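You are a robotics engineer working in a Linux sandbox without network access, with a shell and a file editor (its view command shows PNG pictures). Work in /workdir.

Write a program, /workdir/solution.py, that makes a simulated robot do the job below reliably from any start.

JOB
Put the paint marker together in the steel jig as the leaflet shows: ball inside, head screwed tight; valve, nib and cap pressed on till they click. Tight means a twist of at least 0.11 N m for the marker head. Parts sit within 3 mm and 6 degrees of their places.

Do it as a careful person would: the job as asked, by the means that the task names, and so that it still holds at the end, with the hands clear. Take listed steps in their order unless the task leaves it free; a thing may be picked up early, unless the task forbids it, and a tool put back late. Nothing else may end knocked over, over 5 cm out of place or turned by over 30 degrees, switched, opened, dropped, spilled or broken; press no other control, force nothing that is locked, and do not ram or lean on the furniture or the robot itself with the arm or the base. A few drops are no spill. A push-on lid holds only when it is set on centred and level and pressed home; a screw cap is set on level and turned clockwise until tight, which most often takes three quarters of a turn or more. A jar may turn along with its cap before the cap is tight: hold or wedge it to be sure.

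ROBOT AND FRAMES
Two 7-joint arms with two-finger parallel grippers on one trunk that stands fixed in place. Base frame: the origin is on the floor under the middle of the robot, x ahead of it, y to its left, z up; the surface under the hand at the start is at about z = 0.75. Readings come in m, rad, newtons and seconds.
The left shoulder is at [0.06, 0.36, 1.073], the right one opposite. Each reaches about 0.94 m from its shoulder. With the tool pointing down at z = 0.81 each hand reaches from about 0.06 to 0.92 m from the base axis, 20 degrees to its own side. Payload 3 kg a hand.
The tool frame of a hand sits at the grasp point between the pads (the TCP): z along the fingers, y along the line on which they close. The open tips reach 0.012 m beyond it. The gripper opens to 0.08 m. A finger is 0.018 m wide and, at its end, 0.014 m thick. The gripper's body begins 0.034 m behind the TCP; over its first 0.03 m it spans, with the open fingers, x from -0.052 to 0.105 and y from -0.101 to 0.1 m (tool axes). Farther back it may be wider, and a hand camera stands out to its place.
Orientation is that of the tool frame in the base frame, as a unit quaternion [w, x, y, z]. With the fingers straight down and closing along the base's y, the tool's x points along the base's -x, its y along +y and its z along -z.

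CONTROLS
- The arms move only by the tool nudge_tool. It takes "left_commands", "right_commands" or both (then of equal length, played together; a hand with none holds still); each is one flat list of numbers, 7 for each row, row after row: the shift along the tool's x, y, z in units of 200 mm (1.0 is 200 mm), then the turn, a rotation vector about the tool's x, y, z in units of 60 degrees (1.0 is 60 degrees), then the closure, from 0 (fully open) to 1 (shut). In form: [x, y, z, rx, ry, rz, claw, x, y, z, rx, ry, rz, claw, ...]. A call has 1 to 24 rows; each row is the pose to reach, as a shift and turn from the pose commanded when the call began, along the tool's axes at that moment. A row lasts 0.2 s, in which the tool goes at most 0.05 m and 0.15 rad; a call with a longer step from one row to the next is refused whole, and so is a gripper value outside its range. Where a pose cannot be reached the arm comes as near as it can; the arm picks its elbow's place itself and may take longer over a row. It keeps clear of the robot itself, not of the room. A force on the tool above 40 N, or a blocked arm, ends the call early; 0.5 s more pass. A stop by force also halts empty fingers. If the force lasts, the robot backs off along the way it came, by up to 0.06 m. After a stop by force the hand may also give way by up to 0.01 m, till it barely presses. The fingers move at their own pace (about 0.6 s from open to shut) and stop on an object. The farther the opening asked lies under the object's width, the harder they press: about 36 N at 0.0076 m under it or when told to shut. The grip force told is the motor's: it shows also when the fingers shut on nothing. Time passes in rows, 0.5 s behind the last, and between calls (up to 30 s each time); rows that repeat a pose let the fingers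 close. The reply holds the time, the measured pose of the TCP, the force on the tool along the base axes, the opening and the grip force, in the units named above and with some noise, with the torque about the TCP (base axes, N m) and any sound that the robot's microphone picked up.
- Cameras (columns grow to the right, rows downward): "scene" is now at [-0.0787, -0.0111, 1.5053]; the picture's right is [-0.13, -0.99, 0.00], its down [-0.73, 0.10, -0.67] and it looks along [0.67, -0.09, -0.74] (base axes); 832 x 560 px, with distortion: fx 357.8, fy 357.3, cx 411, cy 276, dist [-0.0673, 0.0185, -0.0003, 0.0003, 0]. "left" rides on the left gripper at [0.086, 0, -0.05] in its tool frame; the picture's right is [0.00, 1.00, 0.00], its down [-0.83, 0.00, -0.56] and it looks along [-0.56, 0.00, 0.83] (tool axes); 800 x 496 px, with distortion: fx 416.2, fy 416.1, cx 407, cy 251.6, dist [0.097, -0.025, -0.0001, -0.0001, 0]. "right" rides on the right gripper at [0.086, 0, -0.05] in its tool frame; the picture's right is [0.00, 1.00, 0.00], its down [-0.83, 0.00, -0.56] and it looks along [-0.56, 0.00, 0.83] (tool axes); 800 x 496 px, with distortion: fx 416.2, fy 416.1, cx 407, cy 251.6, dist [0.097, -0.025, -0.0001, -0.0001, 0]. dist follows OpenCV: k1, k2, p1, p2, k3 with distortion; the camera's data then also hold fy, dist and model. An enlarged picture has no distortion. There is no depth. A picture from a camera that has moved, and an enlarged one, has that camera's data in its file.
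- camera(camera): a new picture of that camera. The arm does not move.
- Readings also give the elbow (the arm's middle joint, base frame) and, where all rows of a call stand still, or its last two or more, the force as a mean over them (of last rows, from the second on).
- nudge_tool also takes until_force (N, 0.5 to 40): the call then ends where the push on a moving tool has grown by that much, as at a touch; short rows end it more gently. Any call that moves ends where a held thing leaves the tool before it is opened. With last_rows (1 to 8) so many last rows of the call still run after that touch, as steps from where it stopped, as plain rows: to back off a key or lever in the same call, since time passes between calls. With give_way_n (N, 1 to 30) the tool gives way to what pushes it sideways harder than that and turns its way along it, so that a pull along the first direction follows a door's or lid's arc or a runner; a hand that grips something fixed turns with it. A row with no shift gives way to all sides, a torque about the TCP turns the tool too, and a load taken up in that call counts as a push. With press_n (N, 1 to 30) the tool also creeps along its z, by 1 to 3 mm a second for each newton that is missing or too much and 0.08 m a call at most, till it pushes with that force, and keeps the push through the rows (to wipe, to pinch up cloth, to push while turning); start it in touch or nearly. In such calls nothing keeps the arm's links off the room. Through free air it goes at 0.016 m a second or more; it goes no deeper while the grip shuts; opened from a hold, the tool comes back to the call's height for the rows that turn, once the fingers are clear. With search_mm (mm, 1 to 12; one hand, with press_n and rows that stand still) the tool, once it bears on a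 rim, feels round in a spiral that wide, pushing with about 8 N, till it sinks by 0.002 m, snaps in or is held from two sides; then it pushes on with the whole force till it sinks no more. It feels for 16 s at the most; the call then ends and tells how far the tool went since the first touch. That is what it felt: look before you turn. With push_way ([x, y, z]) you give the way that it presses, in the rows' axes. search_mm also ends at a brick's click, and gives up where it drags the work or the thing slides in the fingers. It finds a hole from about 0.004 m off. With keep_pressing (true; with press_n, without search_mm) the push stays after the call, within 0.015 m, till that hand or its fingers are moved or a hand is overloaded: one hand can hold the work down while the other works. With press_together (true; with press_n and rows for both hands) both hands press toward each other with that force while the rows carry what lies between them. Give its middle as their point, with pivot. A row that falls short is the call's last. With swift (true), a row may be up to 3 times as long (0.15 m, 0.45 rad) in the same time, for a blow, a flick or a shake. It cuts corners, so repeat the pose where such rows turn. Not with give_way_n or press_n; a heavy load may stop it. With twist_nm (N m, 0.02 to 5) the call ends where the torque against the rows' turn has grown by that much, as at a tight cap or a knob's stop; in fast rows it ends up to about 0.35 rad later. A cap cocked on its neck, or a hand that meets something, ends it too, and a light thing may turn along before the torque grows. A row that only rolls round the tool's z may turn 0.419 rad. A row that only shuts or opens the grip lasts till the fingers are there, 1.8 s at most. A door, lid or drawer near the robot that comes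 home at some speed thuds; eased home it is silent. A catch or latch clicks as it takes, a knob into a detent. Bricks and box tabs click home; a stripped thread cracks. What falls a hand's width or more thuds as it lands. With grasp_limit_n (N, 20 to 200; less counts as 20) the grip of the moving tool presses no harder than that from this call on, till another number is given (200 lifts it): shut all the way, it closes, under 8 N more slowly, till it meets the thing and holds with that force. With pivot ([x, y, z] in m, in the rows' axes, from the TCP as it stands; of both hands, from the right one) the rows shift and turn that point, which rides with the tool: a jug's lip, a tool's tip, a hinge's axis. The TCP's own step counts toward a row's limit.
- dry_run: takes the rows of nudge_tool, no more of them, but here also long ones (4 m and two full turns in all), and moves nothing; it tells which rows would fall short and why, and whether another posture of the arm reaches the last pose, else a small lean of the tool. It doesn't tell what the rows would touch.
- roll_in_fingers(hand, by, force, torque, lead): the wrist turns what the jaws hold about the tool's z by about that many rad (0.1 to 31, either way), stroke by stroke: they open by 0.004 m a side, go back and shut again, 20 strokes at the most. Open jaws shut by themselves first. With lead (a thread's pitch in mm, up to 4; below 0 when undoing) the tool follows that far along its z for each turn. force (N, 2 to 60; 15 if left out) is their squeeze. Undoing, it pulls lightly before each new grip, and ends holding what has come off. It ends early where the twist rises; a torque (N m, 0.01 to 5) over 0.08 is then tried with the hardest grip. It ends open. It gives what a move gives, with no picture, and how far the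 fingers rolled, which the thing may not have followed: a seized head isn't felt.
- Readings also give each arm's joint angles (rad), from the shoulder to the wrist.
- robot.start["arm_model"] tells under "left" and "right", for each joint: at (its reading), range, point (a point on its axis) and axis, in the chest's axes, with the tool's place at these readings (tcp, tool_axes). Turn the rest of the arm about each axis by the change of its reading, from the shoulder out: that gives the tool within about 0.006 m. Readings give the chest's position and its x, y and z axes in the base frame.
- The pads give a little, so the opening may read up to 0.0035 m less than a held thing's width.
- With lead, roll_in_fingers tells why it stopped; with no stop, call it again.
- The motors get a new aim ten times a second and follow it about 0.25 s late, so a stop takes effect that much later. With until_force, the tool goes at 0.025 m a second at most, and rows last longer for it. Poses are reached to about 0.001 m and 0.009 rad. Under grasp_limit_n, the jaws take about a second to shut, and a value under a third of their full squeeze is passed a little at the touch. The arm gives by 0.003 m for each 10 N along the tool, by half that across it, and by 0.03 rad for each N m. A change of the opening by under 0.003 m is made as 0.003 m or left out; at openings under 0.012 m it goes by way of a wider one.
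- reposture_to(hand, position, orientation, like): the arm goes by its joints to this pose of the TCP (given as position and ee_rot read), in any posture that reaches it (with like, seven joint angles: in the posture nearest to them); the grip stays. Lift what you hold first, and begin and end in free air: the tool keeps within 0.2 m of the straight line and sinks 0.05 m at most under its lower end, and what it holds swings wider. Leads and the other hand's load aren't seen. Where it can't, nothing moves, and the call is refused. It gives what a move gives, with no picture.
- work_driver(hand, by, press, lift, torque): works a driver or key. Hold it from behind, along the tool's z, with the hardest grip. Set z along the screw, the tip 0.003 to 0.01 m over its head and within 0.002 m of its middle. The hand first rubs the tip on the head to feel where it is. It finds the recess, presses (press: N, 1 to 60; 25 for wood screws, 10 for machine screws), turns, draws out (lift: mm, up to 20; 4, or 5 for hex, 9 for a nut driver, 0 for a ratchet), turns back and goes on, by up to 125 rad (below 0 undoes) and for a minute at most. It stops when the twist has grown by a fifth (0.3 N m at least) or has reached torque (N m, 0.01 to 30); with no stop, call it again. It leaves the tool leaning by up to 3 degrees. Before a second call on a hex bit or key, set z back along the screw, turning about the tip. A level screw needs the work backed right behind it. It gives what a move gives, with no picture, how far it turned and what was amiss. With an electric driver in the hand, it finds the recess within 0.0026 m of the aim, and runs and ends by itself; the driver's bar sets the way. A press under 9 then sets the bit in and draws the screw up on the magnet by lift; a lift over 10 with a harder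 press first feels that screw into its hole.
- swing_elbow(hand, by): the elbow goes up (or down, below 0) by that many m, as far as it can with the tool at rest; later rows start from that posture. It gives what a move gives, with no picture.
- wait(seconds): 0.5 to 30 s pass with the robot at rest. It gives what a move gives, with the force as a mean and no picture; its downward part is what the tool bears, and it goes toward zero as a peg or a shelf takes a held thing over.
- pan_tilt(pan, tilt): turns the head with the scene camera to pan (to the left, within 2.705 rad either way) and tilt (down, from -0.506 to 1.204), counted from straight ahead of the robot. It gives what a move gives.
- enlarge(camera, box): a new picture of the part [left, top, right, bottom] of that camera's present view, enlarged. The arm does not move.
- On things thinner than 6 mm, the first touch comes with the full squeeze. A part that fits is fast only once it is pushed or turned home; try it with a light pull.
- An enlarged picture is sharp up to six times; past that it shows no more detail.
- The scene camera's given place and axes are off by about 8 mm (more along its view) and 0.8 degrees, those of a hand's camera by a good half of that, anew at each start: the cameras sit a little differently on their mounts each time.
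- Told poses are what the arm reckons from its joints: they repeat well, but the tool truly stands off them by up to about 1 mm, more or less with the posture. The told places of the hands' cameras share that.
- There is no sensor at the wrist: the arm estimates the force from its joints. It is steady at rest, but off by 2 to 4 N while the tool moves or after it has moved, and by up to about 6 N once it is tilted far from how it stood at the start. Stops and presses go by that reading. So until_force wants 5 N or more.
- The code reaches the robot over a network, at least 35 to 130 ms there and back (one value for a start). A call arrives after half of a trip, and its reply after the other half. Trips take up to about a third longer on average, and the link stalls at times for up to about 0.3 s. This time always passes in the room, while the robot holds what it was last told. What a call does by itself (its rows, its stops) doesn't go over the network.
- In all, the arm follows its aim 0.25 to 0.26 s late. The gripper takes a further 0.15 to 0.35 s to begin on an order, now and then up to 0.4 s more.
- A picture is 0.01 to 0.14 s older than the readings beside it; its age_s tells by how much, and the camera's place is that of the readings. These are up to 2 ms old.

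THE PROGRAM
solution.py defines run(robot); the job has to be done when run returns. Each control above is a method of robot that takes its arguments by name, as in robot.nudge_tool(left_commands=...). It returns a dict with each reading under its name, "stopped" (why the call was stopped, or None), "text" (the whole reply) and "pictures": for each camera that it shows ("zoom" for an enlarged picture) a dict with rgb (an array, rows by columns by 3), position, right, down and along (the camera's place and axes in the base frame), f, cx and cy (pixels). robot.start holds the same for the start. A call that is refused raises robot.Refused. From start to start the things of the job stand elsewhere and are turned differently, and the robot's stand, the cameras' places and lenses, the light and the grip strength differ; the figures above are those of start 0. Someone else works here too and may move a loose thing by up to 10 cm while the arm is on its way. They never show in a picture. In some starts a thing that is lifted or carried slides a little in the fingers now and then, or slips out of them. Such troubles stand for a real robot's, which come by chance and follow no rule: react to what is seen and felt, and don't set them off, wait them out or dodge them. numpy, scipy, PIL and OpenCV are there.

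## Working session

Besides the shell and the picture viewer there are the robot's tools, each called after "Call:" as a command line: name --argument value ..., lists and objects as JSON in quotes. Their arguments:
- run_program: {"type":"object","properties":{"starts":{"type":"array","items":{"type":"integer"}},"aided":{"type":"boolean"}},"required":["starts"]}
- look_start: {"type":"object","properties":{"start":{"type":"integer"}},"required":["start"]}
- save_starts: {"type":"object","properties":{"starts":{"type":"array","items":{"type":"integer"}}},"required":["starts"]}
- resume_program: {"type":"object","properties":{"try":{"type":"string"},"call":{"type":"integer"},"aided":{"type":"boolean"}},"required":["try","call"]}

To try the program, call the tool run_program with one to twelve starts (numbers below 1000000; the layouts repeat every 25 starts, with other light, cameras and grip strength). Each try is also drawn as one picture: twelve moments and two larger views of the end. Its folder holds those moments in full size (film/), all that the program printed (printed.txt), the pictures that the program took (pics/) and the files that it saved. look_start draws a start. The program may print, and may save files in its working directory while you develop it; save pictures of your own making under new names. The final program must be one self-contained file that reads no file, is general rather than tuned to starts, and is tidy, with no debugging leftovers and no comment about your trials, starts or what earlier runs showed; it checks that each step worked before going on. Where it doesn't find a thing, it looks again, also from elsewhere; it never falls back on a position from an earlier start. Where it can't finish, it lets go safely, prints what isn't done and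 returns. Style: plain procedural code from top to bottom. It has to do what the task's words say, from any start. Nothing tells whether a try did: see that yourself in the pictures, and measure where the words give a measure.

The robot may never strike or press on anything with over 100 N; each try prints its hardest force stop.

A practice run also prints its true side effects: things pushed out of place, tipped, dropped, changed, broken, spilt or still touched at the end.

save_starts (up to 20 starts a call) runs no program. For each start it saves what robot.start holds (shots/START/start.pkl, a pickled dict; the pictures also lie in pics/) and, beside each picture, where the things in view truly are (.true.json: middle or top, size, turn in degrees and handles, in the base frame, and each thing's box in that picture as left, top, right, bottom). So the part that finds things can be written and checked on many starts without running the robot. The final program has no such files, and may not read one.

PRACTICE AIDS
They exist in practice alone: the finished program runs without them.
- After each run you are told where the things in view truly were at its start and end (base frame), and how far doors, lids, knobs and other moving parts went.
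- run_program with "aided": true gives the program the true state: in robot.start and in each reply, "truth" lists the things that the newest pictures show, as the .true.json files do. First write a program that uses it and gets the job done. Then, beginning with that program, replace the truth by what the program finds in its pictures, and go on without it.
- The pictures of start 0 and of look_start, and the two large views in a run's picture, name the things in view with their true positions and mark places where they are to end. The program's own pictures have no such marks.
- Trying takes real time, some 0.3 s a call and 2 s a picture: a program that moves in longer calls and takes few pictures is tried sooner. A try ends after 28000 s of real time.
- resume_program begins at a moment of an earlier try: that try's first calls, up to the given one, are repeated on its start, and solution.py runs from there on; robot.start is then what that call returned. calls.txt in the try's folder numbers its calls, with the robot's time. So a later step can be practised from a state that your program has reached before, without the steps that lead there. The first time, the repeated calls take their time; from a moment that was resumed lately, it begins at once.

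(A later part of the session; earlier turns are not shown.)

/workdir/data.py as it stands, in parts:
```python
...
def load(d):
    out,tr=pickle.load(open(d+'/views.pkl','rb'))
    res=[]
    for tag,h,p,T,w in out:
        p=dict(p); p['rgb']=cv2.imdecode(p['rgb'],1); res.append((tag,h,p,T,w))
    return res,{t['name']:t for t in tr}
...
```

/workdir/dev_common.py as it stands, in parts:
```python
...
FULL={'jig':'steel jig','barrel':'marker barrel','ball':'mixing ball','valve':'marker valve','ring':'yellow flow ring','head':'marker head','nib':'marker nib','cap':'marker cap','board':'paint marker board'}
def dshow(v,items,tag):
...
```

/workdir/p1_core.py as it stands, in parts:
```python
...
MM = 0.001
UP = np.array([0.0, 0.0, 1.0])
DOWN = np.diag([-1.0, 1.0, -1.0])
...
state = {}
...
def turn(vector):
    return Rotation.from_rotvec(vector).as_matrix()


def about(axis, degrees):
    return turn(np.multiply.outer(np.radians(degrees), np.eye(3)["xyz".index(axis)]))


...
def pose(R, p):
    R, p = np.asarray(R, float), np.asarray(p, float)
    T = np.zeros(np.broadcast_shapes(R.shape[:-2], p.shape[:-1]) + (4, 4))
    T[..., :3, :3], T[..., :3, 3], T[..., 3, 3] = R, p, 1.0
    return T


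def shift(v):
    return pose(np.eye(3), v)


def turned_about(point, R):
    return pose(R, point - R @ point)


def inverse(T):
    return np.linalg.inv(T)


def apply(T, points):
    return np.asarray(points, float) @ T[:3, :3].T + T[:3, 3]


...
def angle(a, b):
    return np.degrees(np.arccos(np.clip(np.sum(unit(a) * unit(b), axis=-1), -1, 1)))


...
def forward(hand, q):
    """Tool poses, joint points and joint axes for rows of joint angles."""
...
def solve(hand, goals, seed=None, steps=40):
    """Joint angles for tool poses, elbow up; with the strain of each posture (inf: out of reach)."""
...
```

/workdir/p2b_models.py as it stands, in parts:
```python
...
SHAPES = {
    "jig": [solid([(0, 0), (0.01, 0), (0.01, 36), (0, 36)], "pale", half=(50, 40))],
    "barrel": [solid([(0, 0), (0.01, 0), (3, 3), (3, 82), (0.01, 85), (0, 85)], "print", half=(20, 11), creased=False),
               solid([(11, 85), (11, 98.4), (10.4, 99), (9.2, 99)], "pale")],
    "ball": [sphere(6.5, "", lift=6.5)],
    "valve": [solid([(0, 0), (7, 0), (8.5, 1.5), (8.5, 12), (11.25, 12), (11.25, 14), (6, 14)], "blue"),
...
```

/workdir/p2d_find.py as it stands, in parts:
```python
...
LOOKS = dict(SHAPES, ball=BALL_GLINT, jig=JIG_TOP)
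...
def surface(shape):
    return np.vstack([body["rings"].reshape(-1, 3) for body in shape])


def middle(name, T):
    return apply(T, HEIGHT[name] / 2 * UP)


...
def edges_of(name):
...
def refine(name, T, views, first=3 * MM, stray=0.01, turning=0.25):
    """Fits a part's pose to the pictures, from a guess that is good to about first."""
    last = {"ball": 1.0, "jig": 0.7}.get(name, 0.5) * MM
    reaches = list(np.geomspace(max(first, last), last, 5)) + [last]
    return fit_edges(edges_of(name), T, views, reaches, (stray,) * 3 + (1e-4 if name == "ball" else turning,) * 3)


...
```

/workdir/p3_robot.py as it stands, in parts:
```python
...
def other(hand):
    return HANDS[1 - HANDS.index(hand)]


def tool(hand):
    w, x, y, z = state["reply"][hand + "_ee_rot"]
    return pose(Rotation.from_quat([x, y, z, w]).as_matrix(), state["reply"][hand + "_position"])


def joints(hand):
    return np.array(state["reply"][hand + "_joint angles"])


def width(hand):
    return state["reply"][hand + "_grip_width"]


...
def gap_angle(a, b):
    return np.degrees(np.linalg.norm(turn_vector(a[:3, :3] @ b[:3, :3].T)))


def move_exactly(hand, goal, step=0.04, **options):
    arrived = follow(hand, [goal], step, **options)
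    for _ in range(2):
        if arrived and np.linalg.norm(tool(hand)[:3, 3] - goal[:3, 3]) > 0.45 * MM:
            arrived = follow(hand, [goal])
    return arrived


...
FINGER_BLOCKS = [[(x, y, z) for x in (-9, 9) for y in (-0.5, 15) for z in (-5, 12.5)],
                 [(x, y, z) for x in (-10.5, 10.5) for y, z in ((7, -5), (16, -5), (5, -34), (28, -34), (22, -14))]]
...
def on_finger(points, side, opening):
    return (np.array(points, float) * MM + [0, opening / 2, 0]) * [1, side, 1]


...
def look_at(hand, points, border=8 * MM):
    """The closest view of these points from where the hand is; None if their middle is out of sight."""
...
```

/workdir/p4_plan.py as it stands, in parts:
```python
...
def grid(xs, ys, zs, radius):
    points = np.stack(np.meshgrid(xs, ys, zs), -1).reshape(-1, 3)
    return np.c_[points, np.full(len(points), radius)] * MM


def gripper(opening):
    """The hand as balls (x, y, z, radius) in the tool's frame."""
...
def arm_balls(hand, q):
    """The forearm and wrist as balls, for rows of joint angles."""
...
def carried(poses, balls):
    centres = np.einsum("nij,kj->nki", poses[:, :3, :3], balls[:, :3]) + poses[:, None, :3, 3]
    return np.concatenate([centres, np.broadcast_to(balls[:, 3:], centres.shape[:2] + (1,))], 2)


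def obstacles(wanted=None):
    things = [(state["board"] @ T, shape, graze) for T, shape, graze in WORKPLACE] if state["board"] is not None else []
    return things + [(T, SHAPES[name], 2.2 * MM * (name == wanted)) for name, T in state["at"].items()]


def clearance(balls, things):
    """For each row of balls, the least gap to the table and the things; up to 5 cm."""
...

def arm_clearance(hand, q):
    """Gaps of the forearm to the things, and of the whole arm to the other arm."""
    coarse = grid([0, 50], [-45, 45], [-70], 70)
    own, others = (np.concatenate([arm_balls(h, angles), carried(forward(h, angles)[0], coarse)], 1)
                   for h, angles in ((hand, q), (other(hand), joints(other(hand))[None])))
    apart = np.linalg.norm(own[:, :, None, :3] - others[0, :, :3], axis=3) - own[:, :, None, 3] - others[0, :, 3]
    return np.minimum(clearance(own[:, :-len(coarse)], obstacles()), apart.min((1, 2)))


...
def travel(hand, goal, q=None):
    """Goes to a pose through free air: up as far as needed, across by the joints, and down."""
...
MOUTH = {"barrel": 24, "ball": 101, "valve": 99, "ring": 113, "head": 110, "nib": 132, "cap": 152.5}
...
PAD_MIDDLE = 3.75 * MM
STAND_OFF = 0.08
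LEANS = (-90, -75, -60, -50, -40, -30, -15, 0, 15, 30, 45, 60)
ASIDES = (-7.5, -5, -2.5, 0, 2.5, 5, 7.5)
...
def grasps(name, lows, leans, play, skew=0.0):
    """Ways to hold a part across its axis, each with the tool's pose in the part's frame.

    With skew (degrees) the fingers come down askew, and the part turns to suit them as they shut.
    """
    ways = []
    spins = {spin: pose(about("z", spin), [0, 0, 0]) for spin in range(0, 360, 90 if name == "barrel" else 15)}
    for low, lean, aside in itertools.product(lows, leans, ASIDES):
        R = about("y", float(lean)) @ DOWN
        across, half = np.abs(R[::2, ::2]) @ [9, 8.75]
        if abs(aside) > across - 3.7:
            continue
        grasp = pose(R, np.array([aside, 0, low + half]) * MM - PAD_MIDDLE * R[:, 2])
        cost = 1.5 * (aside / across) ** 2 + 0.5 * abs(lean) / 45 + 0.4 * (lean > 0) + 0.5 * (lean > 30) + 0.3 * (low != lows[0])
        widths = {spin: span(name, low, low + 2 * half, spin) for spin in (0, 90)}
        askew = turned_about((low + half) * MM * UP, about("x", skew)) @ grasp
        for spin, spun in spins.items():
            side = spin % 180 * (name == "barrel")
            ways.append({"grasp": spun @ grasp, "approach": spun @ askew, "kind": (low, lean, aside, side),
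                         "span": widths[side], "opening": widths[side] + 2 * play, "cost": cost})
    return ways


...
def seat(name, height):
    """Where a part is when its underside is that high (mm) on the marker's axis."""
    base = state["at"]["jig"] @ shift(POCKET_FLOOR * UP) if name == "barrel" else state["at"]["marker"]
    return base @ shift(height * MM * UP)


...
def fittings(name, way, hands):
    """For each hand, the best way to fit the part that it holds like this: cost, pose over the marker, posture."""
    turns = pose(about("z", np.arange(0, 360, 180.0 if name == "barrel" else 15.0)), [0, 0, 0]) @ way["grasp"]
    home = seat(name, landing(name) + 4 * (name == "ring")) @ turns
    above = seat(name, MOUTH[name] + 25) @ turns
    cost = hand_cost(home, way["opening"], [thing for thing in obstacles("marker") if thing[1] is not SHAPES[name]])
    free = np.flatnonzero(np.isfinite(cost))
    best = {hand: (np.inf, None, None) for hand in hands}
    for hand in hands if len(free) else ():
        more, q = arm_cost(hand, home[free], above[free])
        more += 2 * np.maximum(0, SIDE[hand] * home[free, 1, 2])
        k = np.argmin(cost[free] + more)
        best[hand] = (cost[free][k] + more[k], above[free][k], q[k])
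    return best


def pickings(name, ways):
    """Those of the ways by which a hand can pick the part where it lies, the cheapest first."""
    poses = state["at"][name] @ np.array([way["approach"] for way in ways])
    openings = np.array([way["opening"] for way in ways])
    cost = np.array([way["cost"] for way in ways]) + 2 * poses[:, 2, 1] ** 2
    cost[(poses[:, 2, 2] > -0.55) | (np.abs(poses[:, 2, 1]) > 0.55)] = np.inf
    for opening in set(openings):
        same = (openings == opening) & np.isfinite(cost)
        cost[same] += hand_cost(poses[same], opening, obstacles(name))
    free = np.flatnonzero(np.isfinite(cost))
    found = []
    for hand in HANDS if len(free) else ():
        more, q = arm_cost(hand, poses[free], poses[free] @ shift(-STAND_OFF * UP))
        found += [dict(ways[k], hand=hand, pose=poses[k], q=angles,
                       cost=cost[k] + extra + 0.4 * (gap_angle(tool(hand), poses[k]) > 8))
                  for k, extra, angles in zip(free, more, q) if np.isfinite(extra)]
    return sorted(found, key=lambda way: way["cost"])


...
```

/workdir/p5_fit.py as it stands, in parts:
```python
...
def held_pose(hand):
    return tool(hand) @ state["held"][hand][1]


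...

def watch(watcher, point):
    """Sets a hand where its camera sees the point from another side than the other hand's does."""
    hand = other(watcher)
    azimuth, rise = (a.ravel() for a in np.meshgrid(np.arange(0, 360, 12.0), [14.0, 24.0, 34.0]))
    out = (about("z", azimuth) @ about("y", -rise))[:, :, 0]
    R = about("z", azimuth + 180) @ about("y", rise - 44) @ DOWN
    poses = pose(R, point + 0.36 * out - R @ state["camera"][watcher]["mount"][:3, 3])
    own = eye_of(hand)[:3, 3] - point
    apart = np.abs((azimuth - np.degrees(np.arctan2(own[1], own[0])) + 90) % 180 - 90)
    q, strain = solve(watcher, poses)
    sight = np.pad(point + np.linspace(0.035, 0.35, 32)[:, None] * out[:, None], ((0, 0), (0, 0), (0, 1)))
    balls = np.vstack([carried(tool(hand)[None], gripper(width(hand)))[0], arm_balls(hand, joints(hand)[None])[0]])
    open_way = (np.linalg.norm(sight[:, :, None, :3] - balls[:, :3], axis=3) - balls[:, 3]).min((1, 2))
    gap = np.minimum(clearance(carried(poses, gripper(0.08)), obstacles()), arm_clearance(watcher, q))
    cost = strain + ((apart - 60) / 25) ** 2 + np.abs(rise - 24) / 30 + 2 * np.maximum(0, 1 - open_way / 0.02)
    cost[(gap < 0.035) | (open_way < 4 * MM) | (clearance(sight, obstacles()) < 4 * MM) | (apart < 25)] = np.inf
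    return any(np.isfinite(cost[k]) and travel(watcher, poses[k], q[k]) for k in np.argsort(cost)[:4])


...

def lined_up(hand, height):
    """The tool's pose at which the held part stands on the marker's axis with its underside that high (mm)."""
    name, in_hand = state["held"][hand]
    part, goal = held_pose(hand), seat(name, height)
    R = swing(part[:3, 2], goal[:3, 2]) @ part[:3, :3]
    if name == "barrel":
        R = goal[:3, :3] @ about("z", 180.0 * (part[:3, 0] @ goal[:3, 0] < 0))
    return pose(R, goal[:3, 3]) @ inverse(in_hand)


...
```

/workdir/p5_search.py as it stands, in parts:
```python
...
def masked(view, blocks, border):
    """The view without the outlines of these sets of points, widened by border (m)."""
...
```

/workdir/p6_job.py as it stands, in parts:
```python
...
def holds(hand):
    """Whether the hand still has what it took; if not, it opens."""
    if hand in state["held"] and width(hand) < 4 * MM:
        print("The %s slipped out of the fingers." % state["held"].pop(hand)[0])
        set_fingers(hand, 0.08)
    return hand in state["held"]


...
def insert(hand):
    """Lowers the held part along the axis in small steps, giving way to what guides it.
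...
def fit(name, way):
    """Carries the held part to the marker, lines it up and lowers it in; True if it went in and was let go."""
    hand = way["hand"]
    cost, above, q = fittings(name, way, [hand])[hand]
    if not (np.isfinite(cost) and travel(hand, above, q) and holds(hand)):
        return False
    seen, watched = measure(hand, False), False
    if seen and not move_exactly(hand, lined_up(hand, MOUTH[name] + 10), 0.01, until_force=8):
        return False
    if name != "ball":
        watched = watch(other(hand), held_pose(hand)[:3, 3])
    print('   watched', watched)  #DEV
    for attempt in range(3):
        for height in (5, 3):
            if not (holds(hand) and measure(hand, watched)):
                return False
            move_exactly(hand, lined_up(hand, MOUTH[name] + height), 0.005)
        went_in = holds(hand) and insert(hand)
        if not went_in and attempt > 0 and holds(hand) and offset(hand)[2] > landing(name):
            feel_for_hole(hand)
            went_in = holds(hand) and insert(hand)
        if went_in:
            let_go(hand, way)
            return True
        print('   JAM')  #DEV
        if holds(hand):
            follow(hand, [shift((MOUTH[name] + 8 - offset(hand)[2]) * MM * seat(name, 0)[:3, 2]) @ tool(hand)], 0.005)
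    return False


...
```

```bash
cd /workdir && cat dev_common.py dev_run.py
```

```text
import pickle, json, time
np.set_printoptions(precision=2, suppress=True, linewidth=200)
FULL={'jig':'steel jig','barrel':'marker barrel','ball':'mixing ball','valve':'marker valve','ring':'yellow flow ring','head':'marker head','nib':'marker nib','cap':'marker cap','board':'paint marker board'}
def dshow(v,items,tag):
    im=np.clip(v['rgb'][...,::-1]*255,0,255).astype(np.uint8).copy()
    im[v['free']<0.5]//=2
    for T,ed in items:
        e=ed(T,v,0.0005)
        for u,t in zip(project(v,apply(T,e[0])),e[3]):
            if abs(u).max()<5000: cv2.circle(im,tuple(int(x) for x in np.round(u*8)),8,(0,255,0) if t else (0,0,255),-1,cv2.LINE_AA,3)
    state['nshow']=state.get('nshow',0)+1
    pickle.dump(dict(rgb=cv2.imencode('.png',np.clip(v['rgb']*170,0,255).astype(np.uint8))[1],free=cv2.imencode('.png',v['free'].astype(np.uint8))[1],eye=v['eye'],f=v['f'],centre=v['centre'],poses=[T for T,e in items],tools={h:tool(h) for h in HANDS},widths={h:width(h) for h in HANDS},at=state['at'],held=state['held'],board=state.get('board'),truth=state.get('truth'),call=state.get('calls')),open('v%03d_%s.pkl'%(state['nshow'],tag),'wb'))
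    cv2.putText(im,'%d %s'%(state['nshow'],tag),(5,20),0,0.7,(255,255,0),2)
    cv2.imwrite('d%03d_%s.jpg'%(state['nshow'],tag),im)
def dtext(r): return [l for l in r['text'].split('\n') if l and not l.startswith(('left_','right_','time','chest','head pan','left joints','right joints','stops so'))] or ''
def dsay(tag,h):
    r=state['reply']; print('  ',tag,h[0],np.array(r[h+'_position'])*1000,'F',np.array(r[h+'_contact_force']),'w %.1f'%(1000*width(h)))
_order=order
def order(name,**a):
    r=_order(name,**a); state['calls']=state.get('calls',0)+1
    for t in r.get('truth') or []: state.setdefault('truth',{})[t['name']]=dict(t,call=state['calls'])
    if name!='enlarge' and dtext(r): print('      #%d'%state['calls'],name,dtext(r))
    return r
def save(tag): pickle.dump({k:v for k,v in state.items() if k not in('robot','reply')},open(tag+'.pkl','wb')); print('SAVED',tag,state['calls'])
def restore(robot,tag):
    import glob
    best=None
    for f in sorted(glob.glob('/workdir/runs/*/%s.pkl'%tag)):
        s=pickle.load(open(f,'rb'))
        if 'sig' in s and np.abs(s['sig']-np.r_[robot.start['left_position'],robot.start['right_position']]).max()<0.002: best=s
    state.update(best); state.update(robot=robot,reply=robot.start)
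    model_marker(state['done'])
def save(tag):
    state['HOME']={n:HOME[n] for n in state['done']}
    state['sig']=np.r_[state['reply']['left_position'],state['reply']['right_position']]
    pickle.dump({k:v for k,v in state.items() if k not in('robot','reply')},open(tag+'.pkl','wb')); print('SAVED',tag,state['calls'])
def guarded(f,robot):
    import traceback
    try: f(robot)
    except Exception: print(traceback.format_exc())
    print('\n'*2500)
def derr(name,T):
    t=state.get('truth',{}).get(FULL[name])
    s='%s ax %s'%(middle(name,T)*1000,T[:3,2])
    return s+(' err %s tilt %d/%d'%((middle(name,T)-t['centre'])*1000,angle(T[:3,2],UP),t['tilt']) if t else '')
def restore_v(robot,f,done):
    import os
    state.update(pickle.load(open(os.path.dirname(f)+'/s0.pkl','rb'))); p=pickle.load(open(f,'rb'))
    state.update(robot=robot,reply=robot.start,at=p['at'],held=p['held'],board=p['board'],done=list(HOLD)[:done],nshow=500)
    state['closure']={h:1.0*(h in p['held']) for h in HANDS}
    model_marker(state['done'])
_run=run
def run(robot): guarded(_run,robot)
```

```bash
cd /workdir && cat offl.py; cat dg.py; ls runs | tail -30; ls runs/025_start45 | head -150 | tr '\n' ' '
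```

```text
import glob
for _f in ['p1_core.py','p2a_shapes.py','p2b_models.py','p2c_tones.py','p2_edges.py','p2d_find.py','p3_robot.py']+['p4_plan.py','p5_search.py','p5_fit.py','p6_job.py']+['dev_common.py']: exec(compile(open(_f).read(),_f,'exec'))
from mont import mont
def offline(pk):
    state.update(pickle.load(open(pk,'rb')))
    rep={}
    for h in HANDS:
        G=pose(DOWN,[0.3,0.4*SIDE[h],1.15]); rep[h+'_joint angles']=solve(h,G[None])[0][0]; rep[h+'_position']=G[:3,3]; rep[h+'_ee_rot']=[0,0,1,0]; rep[h+'_grip_width']=0.08
    state['reply']=rep
def why(name,top=3):
    T=state['at'][name]; rows=[]
    names=['board','n1','n2','n3','leaf','tape','cam','cal','wall']+list(state['at'])
    ways=grasps(name,HOLD[name],LEANS,2.8*MM); pk=pickings(name,ways)
    print('  ',name,middle(name,T)*1000,'ax',T[:3,2],'picks',len(pk),{(w['hand'][0],w['kind'][1],w['kind'][3]) for w in pk})
    for w in ways if not pk else ():
        P=T@w['grasp']
        if P[2,2]<-0.55 and abs(P[2,1])<0.55:
            b=np.concatenate([carried((P@shift(-k*UP))[None],gripper(w['opening'])) for k in (0,0.008,0.02,0.04)],1)
            g0=clearance(b,[])[0]; g=[g0]+[clearance(b,[o])[0] for o in obstacles(name)]
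            rows.append((min(g),w['kind'],[((['table']+names)[i],round(float(x)*1000,1)) for i,x in enumerate(g) if x<0.003 and (i==0 or x<g0)]))
    for r in sorted(rows,key=lambda r:-r[0])[:top]: print('      ',r[1:])
def truthful():
    state['board']=shift(state['truth'][FULL['board']]['centre'][:2]+[0.75])
    for n,T in state['at'].items():
        c=np.array(state['truth'][FULL[n]]['centre']); T=shift(c-middle(n,T))@T; state['at'][n]=rested(n,T,T[:3,3]+UP,0.0015)
def loadview(f):
    p=pickle.load(open(f,'rb'))
    v=dict(rgb=cv2.imdecode(p['rgb'],1).astype(np.float32)/170,eye=p['eye'],f=p['f'],centre=p['centre'],free=cv2.imdecode(p['free'],0).astype(np.float32),tones={},smooth={})
    return v,p
shown=[]
def dshow(v,items,tag):
    im=np.clip(v['rgb'][...,::-1]*255,0,255).astype(np.uint8).copy(); im[v['free']<0.5]//=2
    for T,ed in items:
        e=ed(T,v,0.0005)
        for u,t in zip(project(v,apply(T,e[0])),e[3]):
            if abs(u).max()<5000: cv2.circle(im,tuple(int(x) for x in np.round(u*8)),8,(0,255,0) if t else (0,0,255),-1,cv2.LINE_AA,3)
    cv2.putText(im,tag,(5,20),0,0.7,(255,255,0),2); shown.append(im)
def offline_v(f,done=None):
    import os
    offline(os.path.dirname(f)+'/s0.pkl'); v,p=loadview(f)
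    state.update(at=p['at'],held=p['held'],board=p['board'],truth=p.get('truth'))
    state['done']=list(HOLD)[:done or 0]
    if done: model_marker(state['done'])
    return v,p
def show(out='tmp/m.png',cols=2,scale=0.7):
    for i,im in enumerate(shown): cv2.imwrite('tmp/_s%02d.png'%i,im)
    mont(['tmp/_s%02d.png'%i for i in range(len(shown))],out,cols,scale); shown.clear()
def setq(h,q):
    T=forward(h,q[None])[0][0]; x,y,z,ww=Rotation.from_matrix(T[:3,:3]).as_quat()
    state['reply'].update({h+'_joint angles':q,h+'_position':T[:3,3],h+'_ee_rot':[ww,x,y,z]})
def sett(h,T,w=None):
    setq(h,solve(h,T[None])[0][0])
    if w is not None: state['reply'][h+'_grip_width']=w
import sys,glob,re
# digest of runs: dg.py 024 [starts]
for d in sorted(glob.glob('runs/%s_start*'%sys.argv[1]),key=lambda d:int(d.split('start')[1])):
    if len(sys.argv)>2 and d.split('start')[1] not in sys.argv[2:]: continue
    L=[l.rstrip() for l in open(d+'/printed.txt') if l.strip()]
    out=[]
    for i,l in enumerate(L):
        m=re.match(r'\s+seen (\w+) (\d) sup ([\d.]+) col (-?[\d.]+).*err \[(.*?)\] tilt (\d+)/(\d+)',l)
        if m:
            e=[float(x) for x in m[5].split()]; ok=float(m[4])>=0.55 and float(m[3])>=0.2
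            big=max(map(abs,e))>(2.2 if m[2]=='2' else 7); t=abs(int(m[6])-int(m[7]))>8 and m[1] not in('ball',) and not(m[1]=='ring' and abs(180-int(m[6])-int(m[7]))<9)
            if ok and (big or t): out.append('!%s%s(%s %s/%s)'%(m[1],m[2],','.join('%.0f'%x for x in e),m[6],m[7]))
            elif not ok and m[2]=='2': out.append('lost:%s(%s,%s)'%(m[1],m[3],m[4]))
        elif re.match(r'\w+ choose',l): w=l.split(); out.append('|'+w[0]+('~' if 'loose' in w[1] else '')+w[2][0].upper())
        elif 'SAVED' in l: out.append('ok@'+l.split()[-1])
        elif 'heard' in l: out.append('<'+re.search(r"heard: ([^']*)",l)[1]+'>')
        elif 'watched False' in l and not any(o.startswith('|ball') for o in out[-3:]): out.append('unwatched')
        elif re.search('JAM|NOT TAKEN|slipped|SHUT|Not done|Error|put together|refused|NOTE',l): out.append(l.strip()[:60] if 'NOTE jig' not in l else 'J'+''.join(re.findall(r'err (\[.*?\])',l)).replace(' ',',').replace(',,',',').replace('[,','['))
        elif 'set down' in l: out.append('down')
        elif l.strip().startswith('press'): out.append('p') if out[-1]!='p' else 0
        elif 'stopped' in l and not re.search('as was asked|twist at the wrist',l): out.append('STOP['+l.split('stopped')[1][:70]+']')
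        elif 'shows' in l and float(l.split()[-1])<0.7: out.append('shows%s/%s'%tuple(l.split()[-2:]))
    o2=[]
    for o in out:
        if not(o.startswith('!') and sum(x[:6]==o[:6] for x in o2[-4:])): o2.append(o)
    print(d.split('_')[1],'L%d:'%(int(d.split('start')[1])%25),' '.join(o2)[:900])
022_start1
022_start10
022_start11
022_start2
022_start3
022_start4
022_start5
022_start6
022_start7
022_start8
022_start9
023_start0
023_start13
023_start22
023_start5
024_start22
025_start30
025_start37
025_start38
025_start39
025_start40
025_start41
025_start42
025_start44
025_start45
025_start46
025_start48
025_start49
026_start45
027_start45
ball.pkl barrel.pkl calls.txt d001_tile.jpg d002_tile.jpg d003_tile.jpg d004_tile.jpg d005_jig.jpg d006_barrel.jpg d007_head.jpg d008_cap.jpg d009_valve.jpg d010_ring.jpg d011_nib.jpg d012_ball.jpg d013_board.jpg d014_jig.jpg d015_jig.jpg d016_barrel.jpg d017_head.jpg d018_cap.jpg d019_valve.jpg d020_ring.jpg d021_nib.jpg d022_ball.jpg d023_board.jpg d024_barrel.jpg d025_barrel_right.jpg d026_barrel_right.jpg d027_barrel_left.jpg d028_barrel_right.jpg d029_barrel_left.jpg d030_barrel_on.jpg d031_neck.jpg d032_jig.jpg d033_head.jpg d034_cap.jpg d035_valve.jpg d036_ring.jpg d037_nib.jpg d038_ball.jpg d039_board.jpg d040_ball.jpg d041_board.jpg d042_ball.jpg d043_ball_left.jpg d044_ball_left.jpg d045_ball_left.jpg d046_neck.jpg d047_jig.jpg d048_head.jpg d049_cap.jpg d050_valve.jpg d051_ring.jpg d052_nib.jpg d053_board.jpg d054_valve.jpg d055_cap.jpg d056_board.jpg d057_valve.jpg d058_cap.jpg d059_valve_left.jpg d060_valve_left.jpg d061_valve_right.jpg d062_valve_left.jpg d063_valve_right.jpg d064_valve_on.jpg d065_jig.jpg d066_head.jpg d067_cap.jpg d068_ring.jpg d069_nib.jpg d070_board.jpg d071_ring.jpg d072_ring_left.jpg d073_ring_left.jpg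 d074_ring_right.jpg d075_ring_left.jpg d076_ring_right.jpg d077_ring_on.jpg d078_jig.jpg d079_head.jpg d080_cap.jpg d081_nib.jpg d082_board.jpg d083_head.jpg d084_head_left.jpg d085_head_left.jpg d086_head_right.jpg d087_head_left.jpg d088_head_right.jpg d089_head_on.jpg d090_above.jpg d091_jig.jpg d092_cap.jpg d093_nib.jpg d094_board.jpg d095_nib.jpg d096_nib_left.jpg d097_nib_right.jpg d098_nib_left.jpg d099_nib_right.jpg d100_nib_left.jpg d101_nib_right.jpg d102_nib_left.jpg d103_nib_right.jpg d104_nib_left.jpg d105_nib_right.jpg d106_nib_left.jpg d107_jig.jpg d108_cap.jpg d109_nib.jpg d110_board.jpg d111_nib.jpg d112_nib_right.jpg d113_nib_right.jpg d114_nib_left.jpg d115_jig.jpg d116_cap.jpg d117_nib.jpg d118_board.jpg d119_nib.jpg d120_board.jpg d121_nib.jpg d122_board.jpg d123_nib.jpg d124_jig.jpg d125_cap.jpg d126_nib.jpg d127_board.jpg d128_nib.jpg d129_nib_right.jpg d130_nib_right.jpg d131_nib_left.jpg d132_jig.jpg d133_cap.jpg d134_nib.jpg d135_board.jpg d136_nib.jpg d137_nib_right.jpg d138_nib_right.jpg d139_nib_left.jpg d140_jig.jpg d141_cap.jpg d142_nib.jpg d143_board.jpg d144_nib.jpg d145_nib_right.jpg d146_nib_right.jpg d147_nib_left.jpg 
```

```bash
cd /workdir && cat t24.py; cat ana2.py; cat t18.py; cat t19.py
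```

```text
exec(open('offl.py').read())
import collections
R=pickle.load(open('tmp/flip025.pkl','rb'))
def feats(name,T,v):
    e=edges_of(name)(T,v,0.5*MM); pts,ac,off,w,seen=find_edges(v,T,e,0.5*MM)
    good=w*np.exp(-0.5*(off/(0.35*0.5*MM+0.1*MM))**2)
    canvas=paint(LOOKS[name],T,v,v['free'].shape); maps=np.array([tone(v,b['tone']) for b in LOOKS[name]])
    ins=(canvas>0)&(v['free']>0.5); px=(np.linalg.norm(middle(name,T)-v['eye'][:3,3])/v['f']/MM)**2
    area=(2*np.choose(canvas[ins]-1,maps[:,ins])-1).sum()
    eye=apply(inverse(T),v['eye'][:3,3]); dark=0
    if name=='cap':
        c=about('z',np.arange(0,360,15.))[:,:,0]; z=0 if eye[2]<0 else HEIGHT[name]
        L=np.log(v['rgb'].mean(2)+0.016)
        disc=np.concatenate([r*MM*c+z*UP for r in (3,6,9)]); side=np.concatenate([14.3*MM*c[c@unit(eye*[1,1,0])>0.3]+h*MM*UP for h in (10,20,30)])
        if len(side) and abs(unit(eye-z*UP)[2])>0.15 and not 0<eye[2]<HEIGHT[name]: dark=(np.median(sample(L,project(v,apply(T,side))))-np.median(sample(L,project(v,apply(T,disc)))))*(1 if z==0 else -1)
    return good.sum(),len(good),area,ins.sum(),dark,likeness(name,T,v)
G=collections.defaultdict(list)
for r in R:
    v,p=loadview(r['f']); r['ft']=[feats(r['name'],T,v) for T,s in r['fits']]
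    G[r['f'].split('/')[1],r['name'],tuple(np.round(np.array(r['t']['centre'][:2])/0.02))].append(r)
for k,g in G.items():
    ref=g[0]['fits'][0][0][:3,2]
    sg=[np.sign(r['fits'][0][0][:3,2]@ref) for r in g]
    vote=np.sign(sum(s*(r['fits'][0][1]-r['fits'][1][1])/r['far'] for s,r in zip(sg,g)))
    for s,r in zip(sg,g):
        a,b=(0,1) if s*vote>0 else (1,0)
        if r['name']=='barrel': a=int(np.argmin([np.linalg.norm(middle('barrel',T)-r['t']['centre']) for T,_ in r['fits']])); b=1-a
        A,B=r['ft'][a],r['ft'][b]; m=r['fits'][a][1]-r['fits'][b][1]
        if m<0.1 or r['name']=='barrel': print(r['f'][14:-4],'far %.2f sup %.2f %+.2f like %+.2f area %+.2f dark %.2f good %d/%d %d/%d'%(r['far'],r['fits'][a][1],m,A[5]-B[5],(A[2]-B[2])/A[3],A[4],A[0],A[1],B[0],B[1]))
print(collections.Counter(r['name'] for r in R))
print(sorted(round(float(abs(r['ft'][0][4])),2)*(1 if (apply(inverse(r['fits'][0][0]),loadview(r['f'])[0]['eye'][:3,3])[2]<0) else -1) for r in R if r['name']=='cap'))
import glob,re,sys,collections,numpy as np
S=collections.defaultdict(list)
for d in sorted(sum((glob.glob('runs/%s_start*'%r) for r in sys.argv[1:]),[])):
    cur=None
    for l in open(d+'/printed.txt'):
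        m=re.match(r'(\w+) choose (\w+) \((.*?)\)',l)
        if m: cur=[m[1],m[2],m[3]]
        m=re.match(r'\s+then \((.*?)\)',l)
        if m and cur: cur[2]=m[1]
        m=re.match(r'\s+sight (\w+) ([\d.]+) ([\d.]+) base \[(.*?)\] part \[(.*?)\] ([\d.]+)',l)
        if m:
            own=m[1]==cur[1]; b=np.array(m[4].split(),float); p=np.array(m[5].split(),float)
            S[cur[0],own].append((float(m[2]),float(m[3]),np.linalg.norm(b),np.linalg.norm(p),float(m[6])))
            if (np.linalg.norm(p)>3.5 or float(m[6])>5 or np.linalg.norm(b)>4 or float(m[2])<0.25 or float(m[3])<0.33) and 'start45' not in d and 'start30' not in d: print(d[5:],cur,'own' if own else 'side',l.strip()[11:])
for k in sorted(S):
    a=np.array(S[k]); print(k,len(a),'base sup',np.percentile(a[:,0],[5,50]).round(2),'part sup',np.percentile(a[:,1],[5,50]).round(2),'base mv',np.percentile(a[:,2],[50,90]).round(1),'part mv',np.percentile(a[:,3],[50,90]).round(1),'ang',np.percentile(a[:,4],[50,90]).round(1))
exec(open('offl.py').read())
import sys
for d in sys.argv[1:]:
    offline(d+'/s0.pkl'); out=d[-7:]; truthful(); t0=time.time()
    for n in HOLD:
        for k in range(3):
            w=choose(n)
            if w: out+=' | %s %s %s %.1f'%(n[:3],w['hand'][0],','.join('%g'%x for x in w['kind'][:3]),w['total']); break
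            w=choose_loose(n)
            if not w: out+=' | %s STUCK'%n; break
            state['at'].pop(n); p=placings(n,w)[0]; state['at'][n]=settled(n,p['part'])
            out+=' | MOVE %s %s %s %.1f/%.1f up%d'%(n,w['hand'][0],w['kind'][1:],w['cost'],w['total'],p['part'][2,2]>0.5)
        state['at'].pop(n)
        if n=='barrel': state['at']['marker']=seat('barrel',0)
        model_marker(list(HOLD)[:list(HOLD).index(n)+1])
    print(out,'%.0fs'%(time.time()-t0),flush=True)
exec(open('offl.py').read())
import sys
d,name=sys.argv[1:3]
offline(d); 
if len(sys.argv)>3: truthful()
print({n:(middle(n,T)*1000).round().tolist() for n,T in state['at'].items()}, state['at'][name][:3,2], state['board'][:3,3])
for skew in (0,18,-18):
    ways=loose_grasps(name,skew)
    P=state['at'][name]@np.array([w['approach'] for w in ways]); ok=(P[:,2,2]<-0.55)&(np.abs(P[:,2,1])<0.55)
    c=np.array([hand_cost(P[k:k+1],ways[k]['opening'],obstacles(name))[0] if ok[k] else np.inf for k in range(len(P))]); f=np.flatnonzero(np.isfinite(c))
    print(skew,name,ok.sum(),len(f),{ways[k]['kind'][1] for k in f})
    if len(f):
      for h in HANDS:
        q,st=solve(h,P[f]); T=forward(h,q)[0]; miss=np.linalg.norm(T[:,:3,3]-P[f][:,:3,3],axis=1); k=miss.argmin()
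        qb,sb=solve(h,P[f]@shift(-STAND_OFF*UP),q,12)
        print('   ',h,np.isfinite(st).sum(),np.isfinite(st+sb).sum(),'miss %.1f'%(miss[k]*1000),ways[f[k]]['kind'],q[k],'armgap',clearance(arm_balls(h,q),obstacles())[k])
    for w in pickings(name,ways)[:3]: print(w['hand'],w['kind'],w['cost'],len(placings(name,w)))
```

```bash
cd /workdir && cat t22.py | head -40; python3 t24.py 2>&1 | cut -c1-150 | head -70
```

```text
exec(open('offl.py').read())
import sys,os,re
from multiprocessing import Pool
def job(f):
    name=re.sub(r'.*/v\d+_|.pkl','',f); v,p=loadview(f); t=p['truth'].get(FULL[name])
    T0=p['poses'][0]
    if t is None or np.linalg.norm(middle(name,T0)-t['centre'])>0.025 or t['tilt']<30: return None
    A=refine(name,T0,[v],2*MM); fl=flipped(name,T0)
    B=max([refine(name,shift(k*MM*fl[:3,2])@fl,[v],4*MM) for k in ((0,14) if name=='barrel' else (0,))],key=lambda x:x[1])
    return dict(f=f,name=name,t=t,fits=[A,B],far=np.linalg.norm(v['eye'][:3,3]-T0[:3,3]))
fs=[]; seen=set()
for f in sorted(glob.glob('runs/%s_*/v*.pkl'%sys.argv[1])):
    name=re.sub(r'.*/v\d+_|.pkl','',f)
    if name in('barrel','nib','cap'):
        p=pickle.load(open(f,'rb')); key=(os.path.dirname(f),name,tuple(np.round(p['eye'][:3,3]/0.03)),tuple(np.round(middle(name,p['poses'][0])/0.03)))
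        if key not in seen: seen.add(key); fs.append(f)
with Pool(2) as P: R=[r for r in P.map(job,fs) if r]
pickle.dump(R,open('tmp/flip%s.pkl'%sys.argv[1],'wb')); print(len(fs),len(R))
/workdir/t24.py:29: RuntimeWarning: invalid value encountered in divide
  if m<0.1 or r['name']=='barrel': print(r['f'][14:-4],'far %.2f sup %.2f %+.2f like %+.2f area %+.2f dark %.2f good %d/%d %d/%d'%(r['far'],r['fits'][
30/v007_cap far 0.58 sup 0.57 +0.00 like +0.00 area +0.00 dark 0.53 good 193/289 151/237
38/v008_cap far 0.54 sup 0.67 +0.03 like +0.00 area -0.00 dark 0.00 good 210/273 145/218
38/v048_barrel far 0.58 sup 0.64 +0.35 like +0.12 area +0.12 dark 0.00 good 249/349 142/476
38/v069_barrel far 0.20 sup 0.53 +0.05 like +0.12 area +0.07 dark 0.00 good 267/448 137/272
39/v008_cap far 0.55 sup 0.62 +0.01 like -0.00 area -0.00 dark 0.00 good 202/272 143/219
41/v006_barrel far 0.59 sup 0.71 +0.23 like +0.19 area +0.14 dark 0.00 good 265/344 224/442
41/v024_barrel far 0.19 sup 0.65 +0.13 like +0.12 area +0.09 dark 0.00 good 338/472 164/306
41/v008_cap far 0.65 sup 0.66 +0.05 like -0.03 area -0.01 dark 1.06 good 210/288 159/242
41/v100_cap far 0.14 sup 0.62 +0.03 like +0.00 area +0.00 dark 1.55 good 177/256 166/256
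41/v108_cap far 0.15 sup 0.63 +0.07 like -0.00 area +0.00 dark 1.56 good 179/256 160/256
44/v006_barrel far 0.68 sup 0.57 +0.26 like +0.12 area +0.09 dark 0.00 good 222/350 164/497
44/v024_barrel far 0.14 sup 0.43 -0.34 like +0.01 area +0.03 dark 0.00 good 228/427 174/212
44/v026_barrel far 0.13 sup 0.82 +0.38 like +0.04 area +0.05 dark 0.00 good 186/212 203/427
44/v028_barrel far 0.14 sup 0.53 -0.23 like +0.00 area +0.02 dark 0.00 good 263/426 172/211
44/v062_barrel far 0.14 sup 0.81 +0.38 like +0.04 area +0.05 dark 0.00 good 184/212 201/426
44/v152_barrel far 0.15 sup 0.50 -0.28 like -0.01 area -0.00 dark 0.00 good 262/448 182/222
44/v008_cap far 0.59 sup 0.63 +0.02 like +0.01 area +0.00 dark 0.68 good 201/288 161/242
45/v108_cap far 0.57 sup 0.69 +0.09 like +0.00 area +0.00 dark 0.82 good 222/290 153/240
46/v006_barrel far 0.73 sup 0.79 +0.43 like +0.13 area +0.11 dark 0.00 good 263/326 193/500
46/v024_barrel far 0.72 sup 0.76 +0.39 like +0.13 area +0.11 dark 0.00 good 262/326 191/499
46/v032_barrel far 0.17 sup 0.85 +0.23 like +0.11 area +0.08 dark 0.00 good 250/284 175/274
46/v034_barrel far 0.56 sup 0.73 +0.31 like +0.17 area +0.11 dark 0.00 good 287/356 205/444
46/v042_barrel far 0.19 sup 0.75 +0.10 like +0.09 area +0.07 dark 0.00 good 385/473 190/286
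48/v008_cap far 0.55 sup 0.68 +0.07 like -0.00 area -0.00 dark 0.00 good 214/282 143/225
49/v039_nib far 0.75 sup 0.34 +0.00 like +0.00 area -0.00 dark 0.00 good 75/212 75/212
49/v045_nib far 0.66 sup 0.00 +0.00 like +0.00 area +nan dark 0.00 good 0/0 0/0
49/v055_nib far 0.53 sup 0.00 +0.00 like +0.00 area +nan dark 0.00 good 0/0 0/0
Counter({'nib': 43, 'cap': 30, 'barrel': 15})
[-1.02, -0.62, -0.6, -0.57, -0.44, -0.41, -0.36, -0.34, -0.21, -0.07, 0.0, 0.0, -0.0, -0.0, -0.0, 0.0, -0.0, -0.0, 0.45, 0.53, 0.68, 0.7, 0.82, 0.86, 
```

```bash
cd /workdir && cp -r . /tmp/backup_ctx 2>/dev/null --exclude=runs || (mkdir -p bak1 && cp p*.py bak1/); python3 - <<'EOF'
import re
s=open('p5_fit.py').read()
a=s.index('def watch(watcher, point):'); b=s.index('def lined_up(hand, height):')
new='''def watch(watcher, working):
    """Sets a hand where its camera sees the other hand's part, at that working pose, from another side."""
    hand = other(watcher)
    point = (working @ state["held"][hand][1])[:3, 3]
    azimuth, rise = (a.ravel() for a in np.meshgrid(np.arange(0, 360, 12.0), [14.0, 24.0, 34.0]))
    out = (about("z", azimuth) @ about("y", -rise))[:, :, 0]
    R = about("z", azimuth + 180) @ about("y", rise - 44) @ DOWN
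    poses = pose(R, point + 0.36 * out - R @ state["camera"][watcher]["mount"][:3, 3])
    own = (working @ state["camera"][hand]["mount"])[:3, 3] - point
    apart = np.abs((azimuth - np.degrees(np.arctan2(own[1], own[0])) + 90) % 180 - 90)
    q, strain = solve(watcher, poses)
    sight = np.pad(point + np.linspace(0.035, 0.35, 32)[:, None] * out[:, None], ((0, 0), (0, 0), (0, 1)))
    posture = solve(hand, working[None], joints(hand), 12)[0]
    balls = np.vstack([carried(working[None], gripper(width(hand)))[0], arm_balls(hand, posture)[0]])
    open_way = (np.linalg.norm(sight[:, :, None, :3] - balls[:, :3], axis=3) - balls[:, 3]).min((1, 2))
    gap = np.minimum(clearance(carried(poses, gripper(0.08)), obstacles()),
                     np.minimum(arm_clearance(watcher, q), arm_clearance(watcher, q, posture)))
    cost = strain + ((apart - 60) / 25) ** 2 + np.abs(rise - 24) / 30 + 2 * np.maximum(0, 1 - open_way / 0.02)
    cost[(gap < 0.035) | (open_way < 4 * MM) | (clearance(sight, obstacles()) < 4 * MM) | (apart < 25)] = np.inf
    return any(np.isfinite(cost[k]) and travel(watcher, poses[k], q[k]) for k in np.argsort(cost)[:4])


def in_fingers(name, part, hand, views):
    """Fits a held part's pose, allowing that it has slid or turned between the pads."""
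    pad, closing = apply(tool(hand), PAD_MIDDLE * UP), tool(hand)[:3, 1]
    best = refine(name, part, views, 3 * MM, 3 * MM, 0.06)
    for _ in range(3):
        T = best[0]
        sizes = (-1, 1) if best[1] > 0.4 else (-3, -2, -1, 1, 2, 3)
        slips = [slip for size in sizes for slip in (
            shift(5 * MM * size * T[:3, 2]), shift(4 * MM * size * np.cross(closing, T[:3, 2])),
            shift(-4 * MM * size * UP), turned_about(pad, turn(0.17 * size * closing)))]
        rival = max((refine(name, slip @ T, views, 3 * MM, 3 * MM, 0.06) for slip in slips), key=lambda fit: fit[1])
        if rival[1] < best[1] + 0.08:
            break
        best = rival
    return best


def find_again(name, view):
    """Fits the jig's or the marker's pose to a view, from either side too if the first fit is a poor one."""
    fits = []
    for aside in (0, -4 * MM, 4 * MM):
        if not fits or fits[0][1] < 0.35:
            fits.append(refine(name, shift(aside * view["eye"][:3, 0]) @ state["at"][name], [view], 4 * MM, 4 * MM, 0.012))
    return max(fits, key=lambda fit: fit[1])


def sighting(hand, viewer):
    """A camera's view of the held part; None if it doesn't make out what takes the part.

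    The hand's own view sets where that stands, and the other's view is then brought into line with it.
    """
    name = state["held"][hand][0]
    target = "jig" if name == "barrel" else "marker"
    body, around = apply(held_pose(hand), surface(SHAPES[name])), surface(LOOKS[target])
    if target == "marker":
        around = np.vstack([0.065 * UP, around[around[:, 2] > 0.08]])
    view = look_at(viewer, np.vstack([body, apply(state["at"][target], around)]), 6 * MM)
    if view is None:
        return None
    near = np.sign(apply(inverse(tool(hand)), view["eye"][:3, 3])[1])
    fingers = [apply(tool(hand), on_finger(block, near, width(hand))) for block in FINGER_BLOCKS] * (viewer != hand)
    seen, support = find_again(target, masked(view, fingers + [body], 2.5 * MM))
    dshow(view, [(seen, edges_of(target))], name + '_' + viewer); print('      base', viewer, '%.2f' % support, (seen[:3, 3] - state['at'][target][:3, 3]) * 1000)  #DEV
    if support < 0.14:
        return None
    if viewer == hand:
        state["at"][target] = seen
    return masked(dict(view, eye=state["at"][target] @ inverse(seen) @ view["eye"]), fingers, 1.0 * MM)


def measure(hand, watched):
    """Brings the held part's pose in the hand and the marker's up to date; False if no camera makes them out."""
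    name = state["held"][hand][0]
    views = [sighting(hand, viewer) for viewer in [hand, other(hand)][:1 + watched]]
    views = [view for view in views if view is not None]
    if not views or name == "ball":
        return bool(views)
    part, support = in_fingers(name, held_pose(hand), hand, views)
    for view in views: dshow(view, [(part, edges_of(name))], name + '_held')  #DEV
    print('      held', len(views), '%.2f' % support, (middle(name, part) - middle(name, held_pose(hand))) * 1000, '%.1f' % angle(part[:3, 2], held_pose(hand)[:3, 2]), drel(name, part))  #DEV
    if support > 0.25:
        state["held"][hand] = (name, inverse(tool(hand)) @ part)
    return support > 0.25


'''
s=s[:a]+new+s[b:]
open('p5_fit.py','w').write(s)

s=open('p4_plan.py').read()
s=s.replace('''def arm_clearance(hand, q):
    """Gaps of the forearm to the things, and of the whole arm to the other arm."""
    coarse = grid([0, 50], [-45, 45], [-70], 70)
    own, others = (np.concatenate([arm_balls(h, angles), carried(forward(h, angles)[0], coarse)], 1)
                   for h, angles in ((hand, q), (other(hand), joints(other(hand))[None])))''','''def arm_clearance(hand, q, beside=None):
    """Gaps of the forearm to the things, and of the whole arm to the other arm (as it stands, or in posture beside)."""
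    coarse = grid([0, 50], [-45, 45], [-70], 70)
    own, others = (np.concatenate([arm_balls(h, angles), carried(forward(h, angles)[0], coarse)], 1)
                   for h, angles in ((hand, q), (other(hand), joints(other(hand))[None] if beside is None else beside)))''')
s=s.replace("LEANS = (-90, -75,","LEANS = (-75,")
s=s.replace('''        cost = 1.5 * (aside / across) ** 2 + 0.5 * abs(lean) / 45 + 0.4 * (lean > 0) + 0.5 * (lean > 30) + 0.3 * (low != lows[0])
''','''        cost = 1.5 * (aside / across) ** 2 + abs(lean) / 90 + 0.4 * (lean > 0) + 0.5 * (not -65 < lean < 35) + 0.3 * (low != lows[0])
''')
s=s.replace("above = seat(name, MOUTH[name] + 25) @ turns","above = seat(name, MOUTH[name] + (45 if name == \"barrel\" else 25)) @ turns")
s=s.replace('''        found += [dict(ways[k], hand=hand, pose=poses[k], q=angles,
                       cost=cost[k] + extra + 0.4 * (gap_angle(tool(hand), poses[k]) > 8))
''','''        away = np.linalg.norm(tool(hand)[:3, 3] - state["at"][name][:3, 3]) > 0.2
        found += [dict(ways[k], hand=hand, pose=poses[k], q=angles,
                       cost=cost[k] + extra + 0.8 * (away or gap_angle(tool(hand), poses[k]) > 8))
''')
open('p4_plan.py','w').write(s)

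s=open('p6_job.py').read()
a=s.index('    seen, watched = measure(hand, False), False'); b=s.index('        went_in = holds(hand) and insert(hand)\n        if not went_in and attempt')
s=s[:a]+'''    watched = name != "ball" and watch(other(hand), lined_up(hand, MOUTH[name] + 5))
    print('   watched', watched)  #DEV
    for attempt in range(3):
        for height in (6, 3):
            if not (holds(hand) and measure(hand, watched)):
                return False
            move_exactly(hand, lined_up(hand, MOUTH[name] + height), 0.005, until_force=8)
'''+s[b:]
open('p6_job.py','w').write(s)

s=open('dev_common.py').read()
s=s.replace("def restore_v(",'''def drel(name,T):
    tr=state.get('truth',{}); tg='jig' if name=='barrel' else 'barrel'; a,b=tr.get(FULL[name]),tr.get(FULL[tg])
    if not(a and b): return ''
    base=state['at']['jig' if name=='barrel' else 'marker']
    return 'relerr %s'%((middle(name,T)-middle(tg,base)-np.array(a['centre'])+b['centre'])*1000)
def restore_v(''')
open('dev_common.py','w').write(s)
EOF
ls /tmp/backup_ctx 2>/dev/null | head -3; ls bak1; python3 -c "
import pickle
p=pickle.load(open('runs/025_start45/v097_nib_right.pkl','rb')); print(p['truth']['marker nib'], p['truth']['marker barrel'], p['call'])"
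```

```text
p1_core.py
p2_edges.py
p2a_shapes.py
p2b_models.py
p2c_tones.py
p2d_find.py
p3_robot.py
p4_plan.py
p5_fit.py
p5_search.py
p6_job.py
{'name': 'marker nib', 'centre': [0.453, 0.026, 0.923], 'size': [0.015, 0.015, 0.035], 'yaw': -171.0, 'tilt': 7, 'foot_top_z': [0.905, 0.941], 'call': 463} {'name': 'marker barrel', 'centre': [0.466, 0.027, 0.819], 'size': [0.046, 0.028, 0.099], 'yaw': 28.0, 'tilt': 7, 'foot_top_z': [0.766, 0.871], 'call': 463} 463
```

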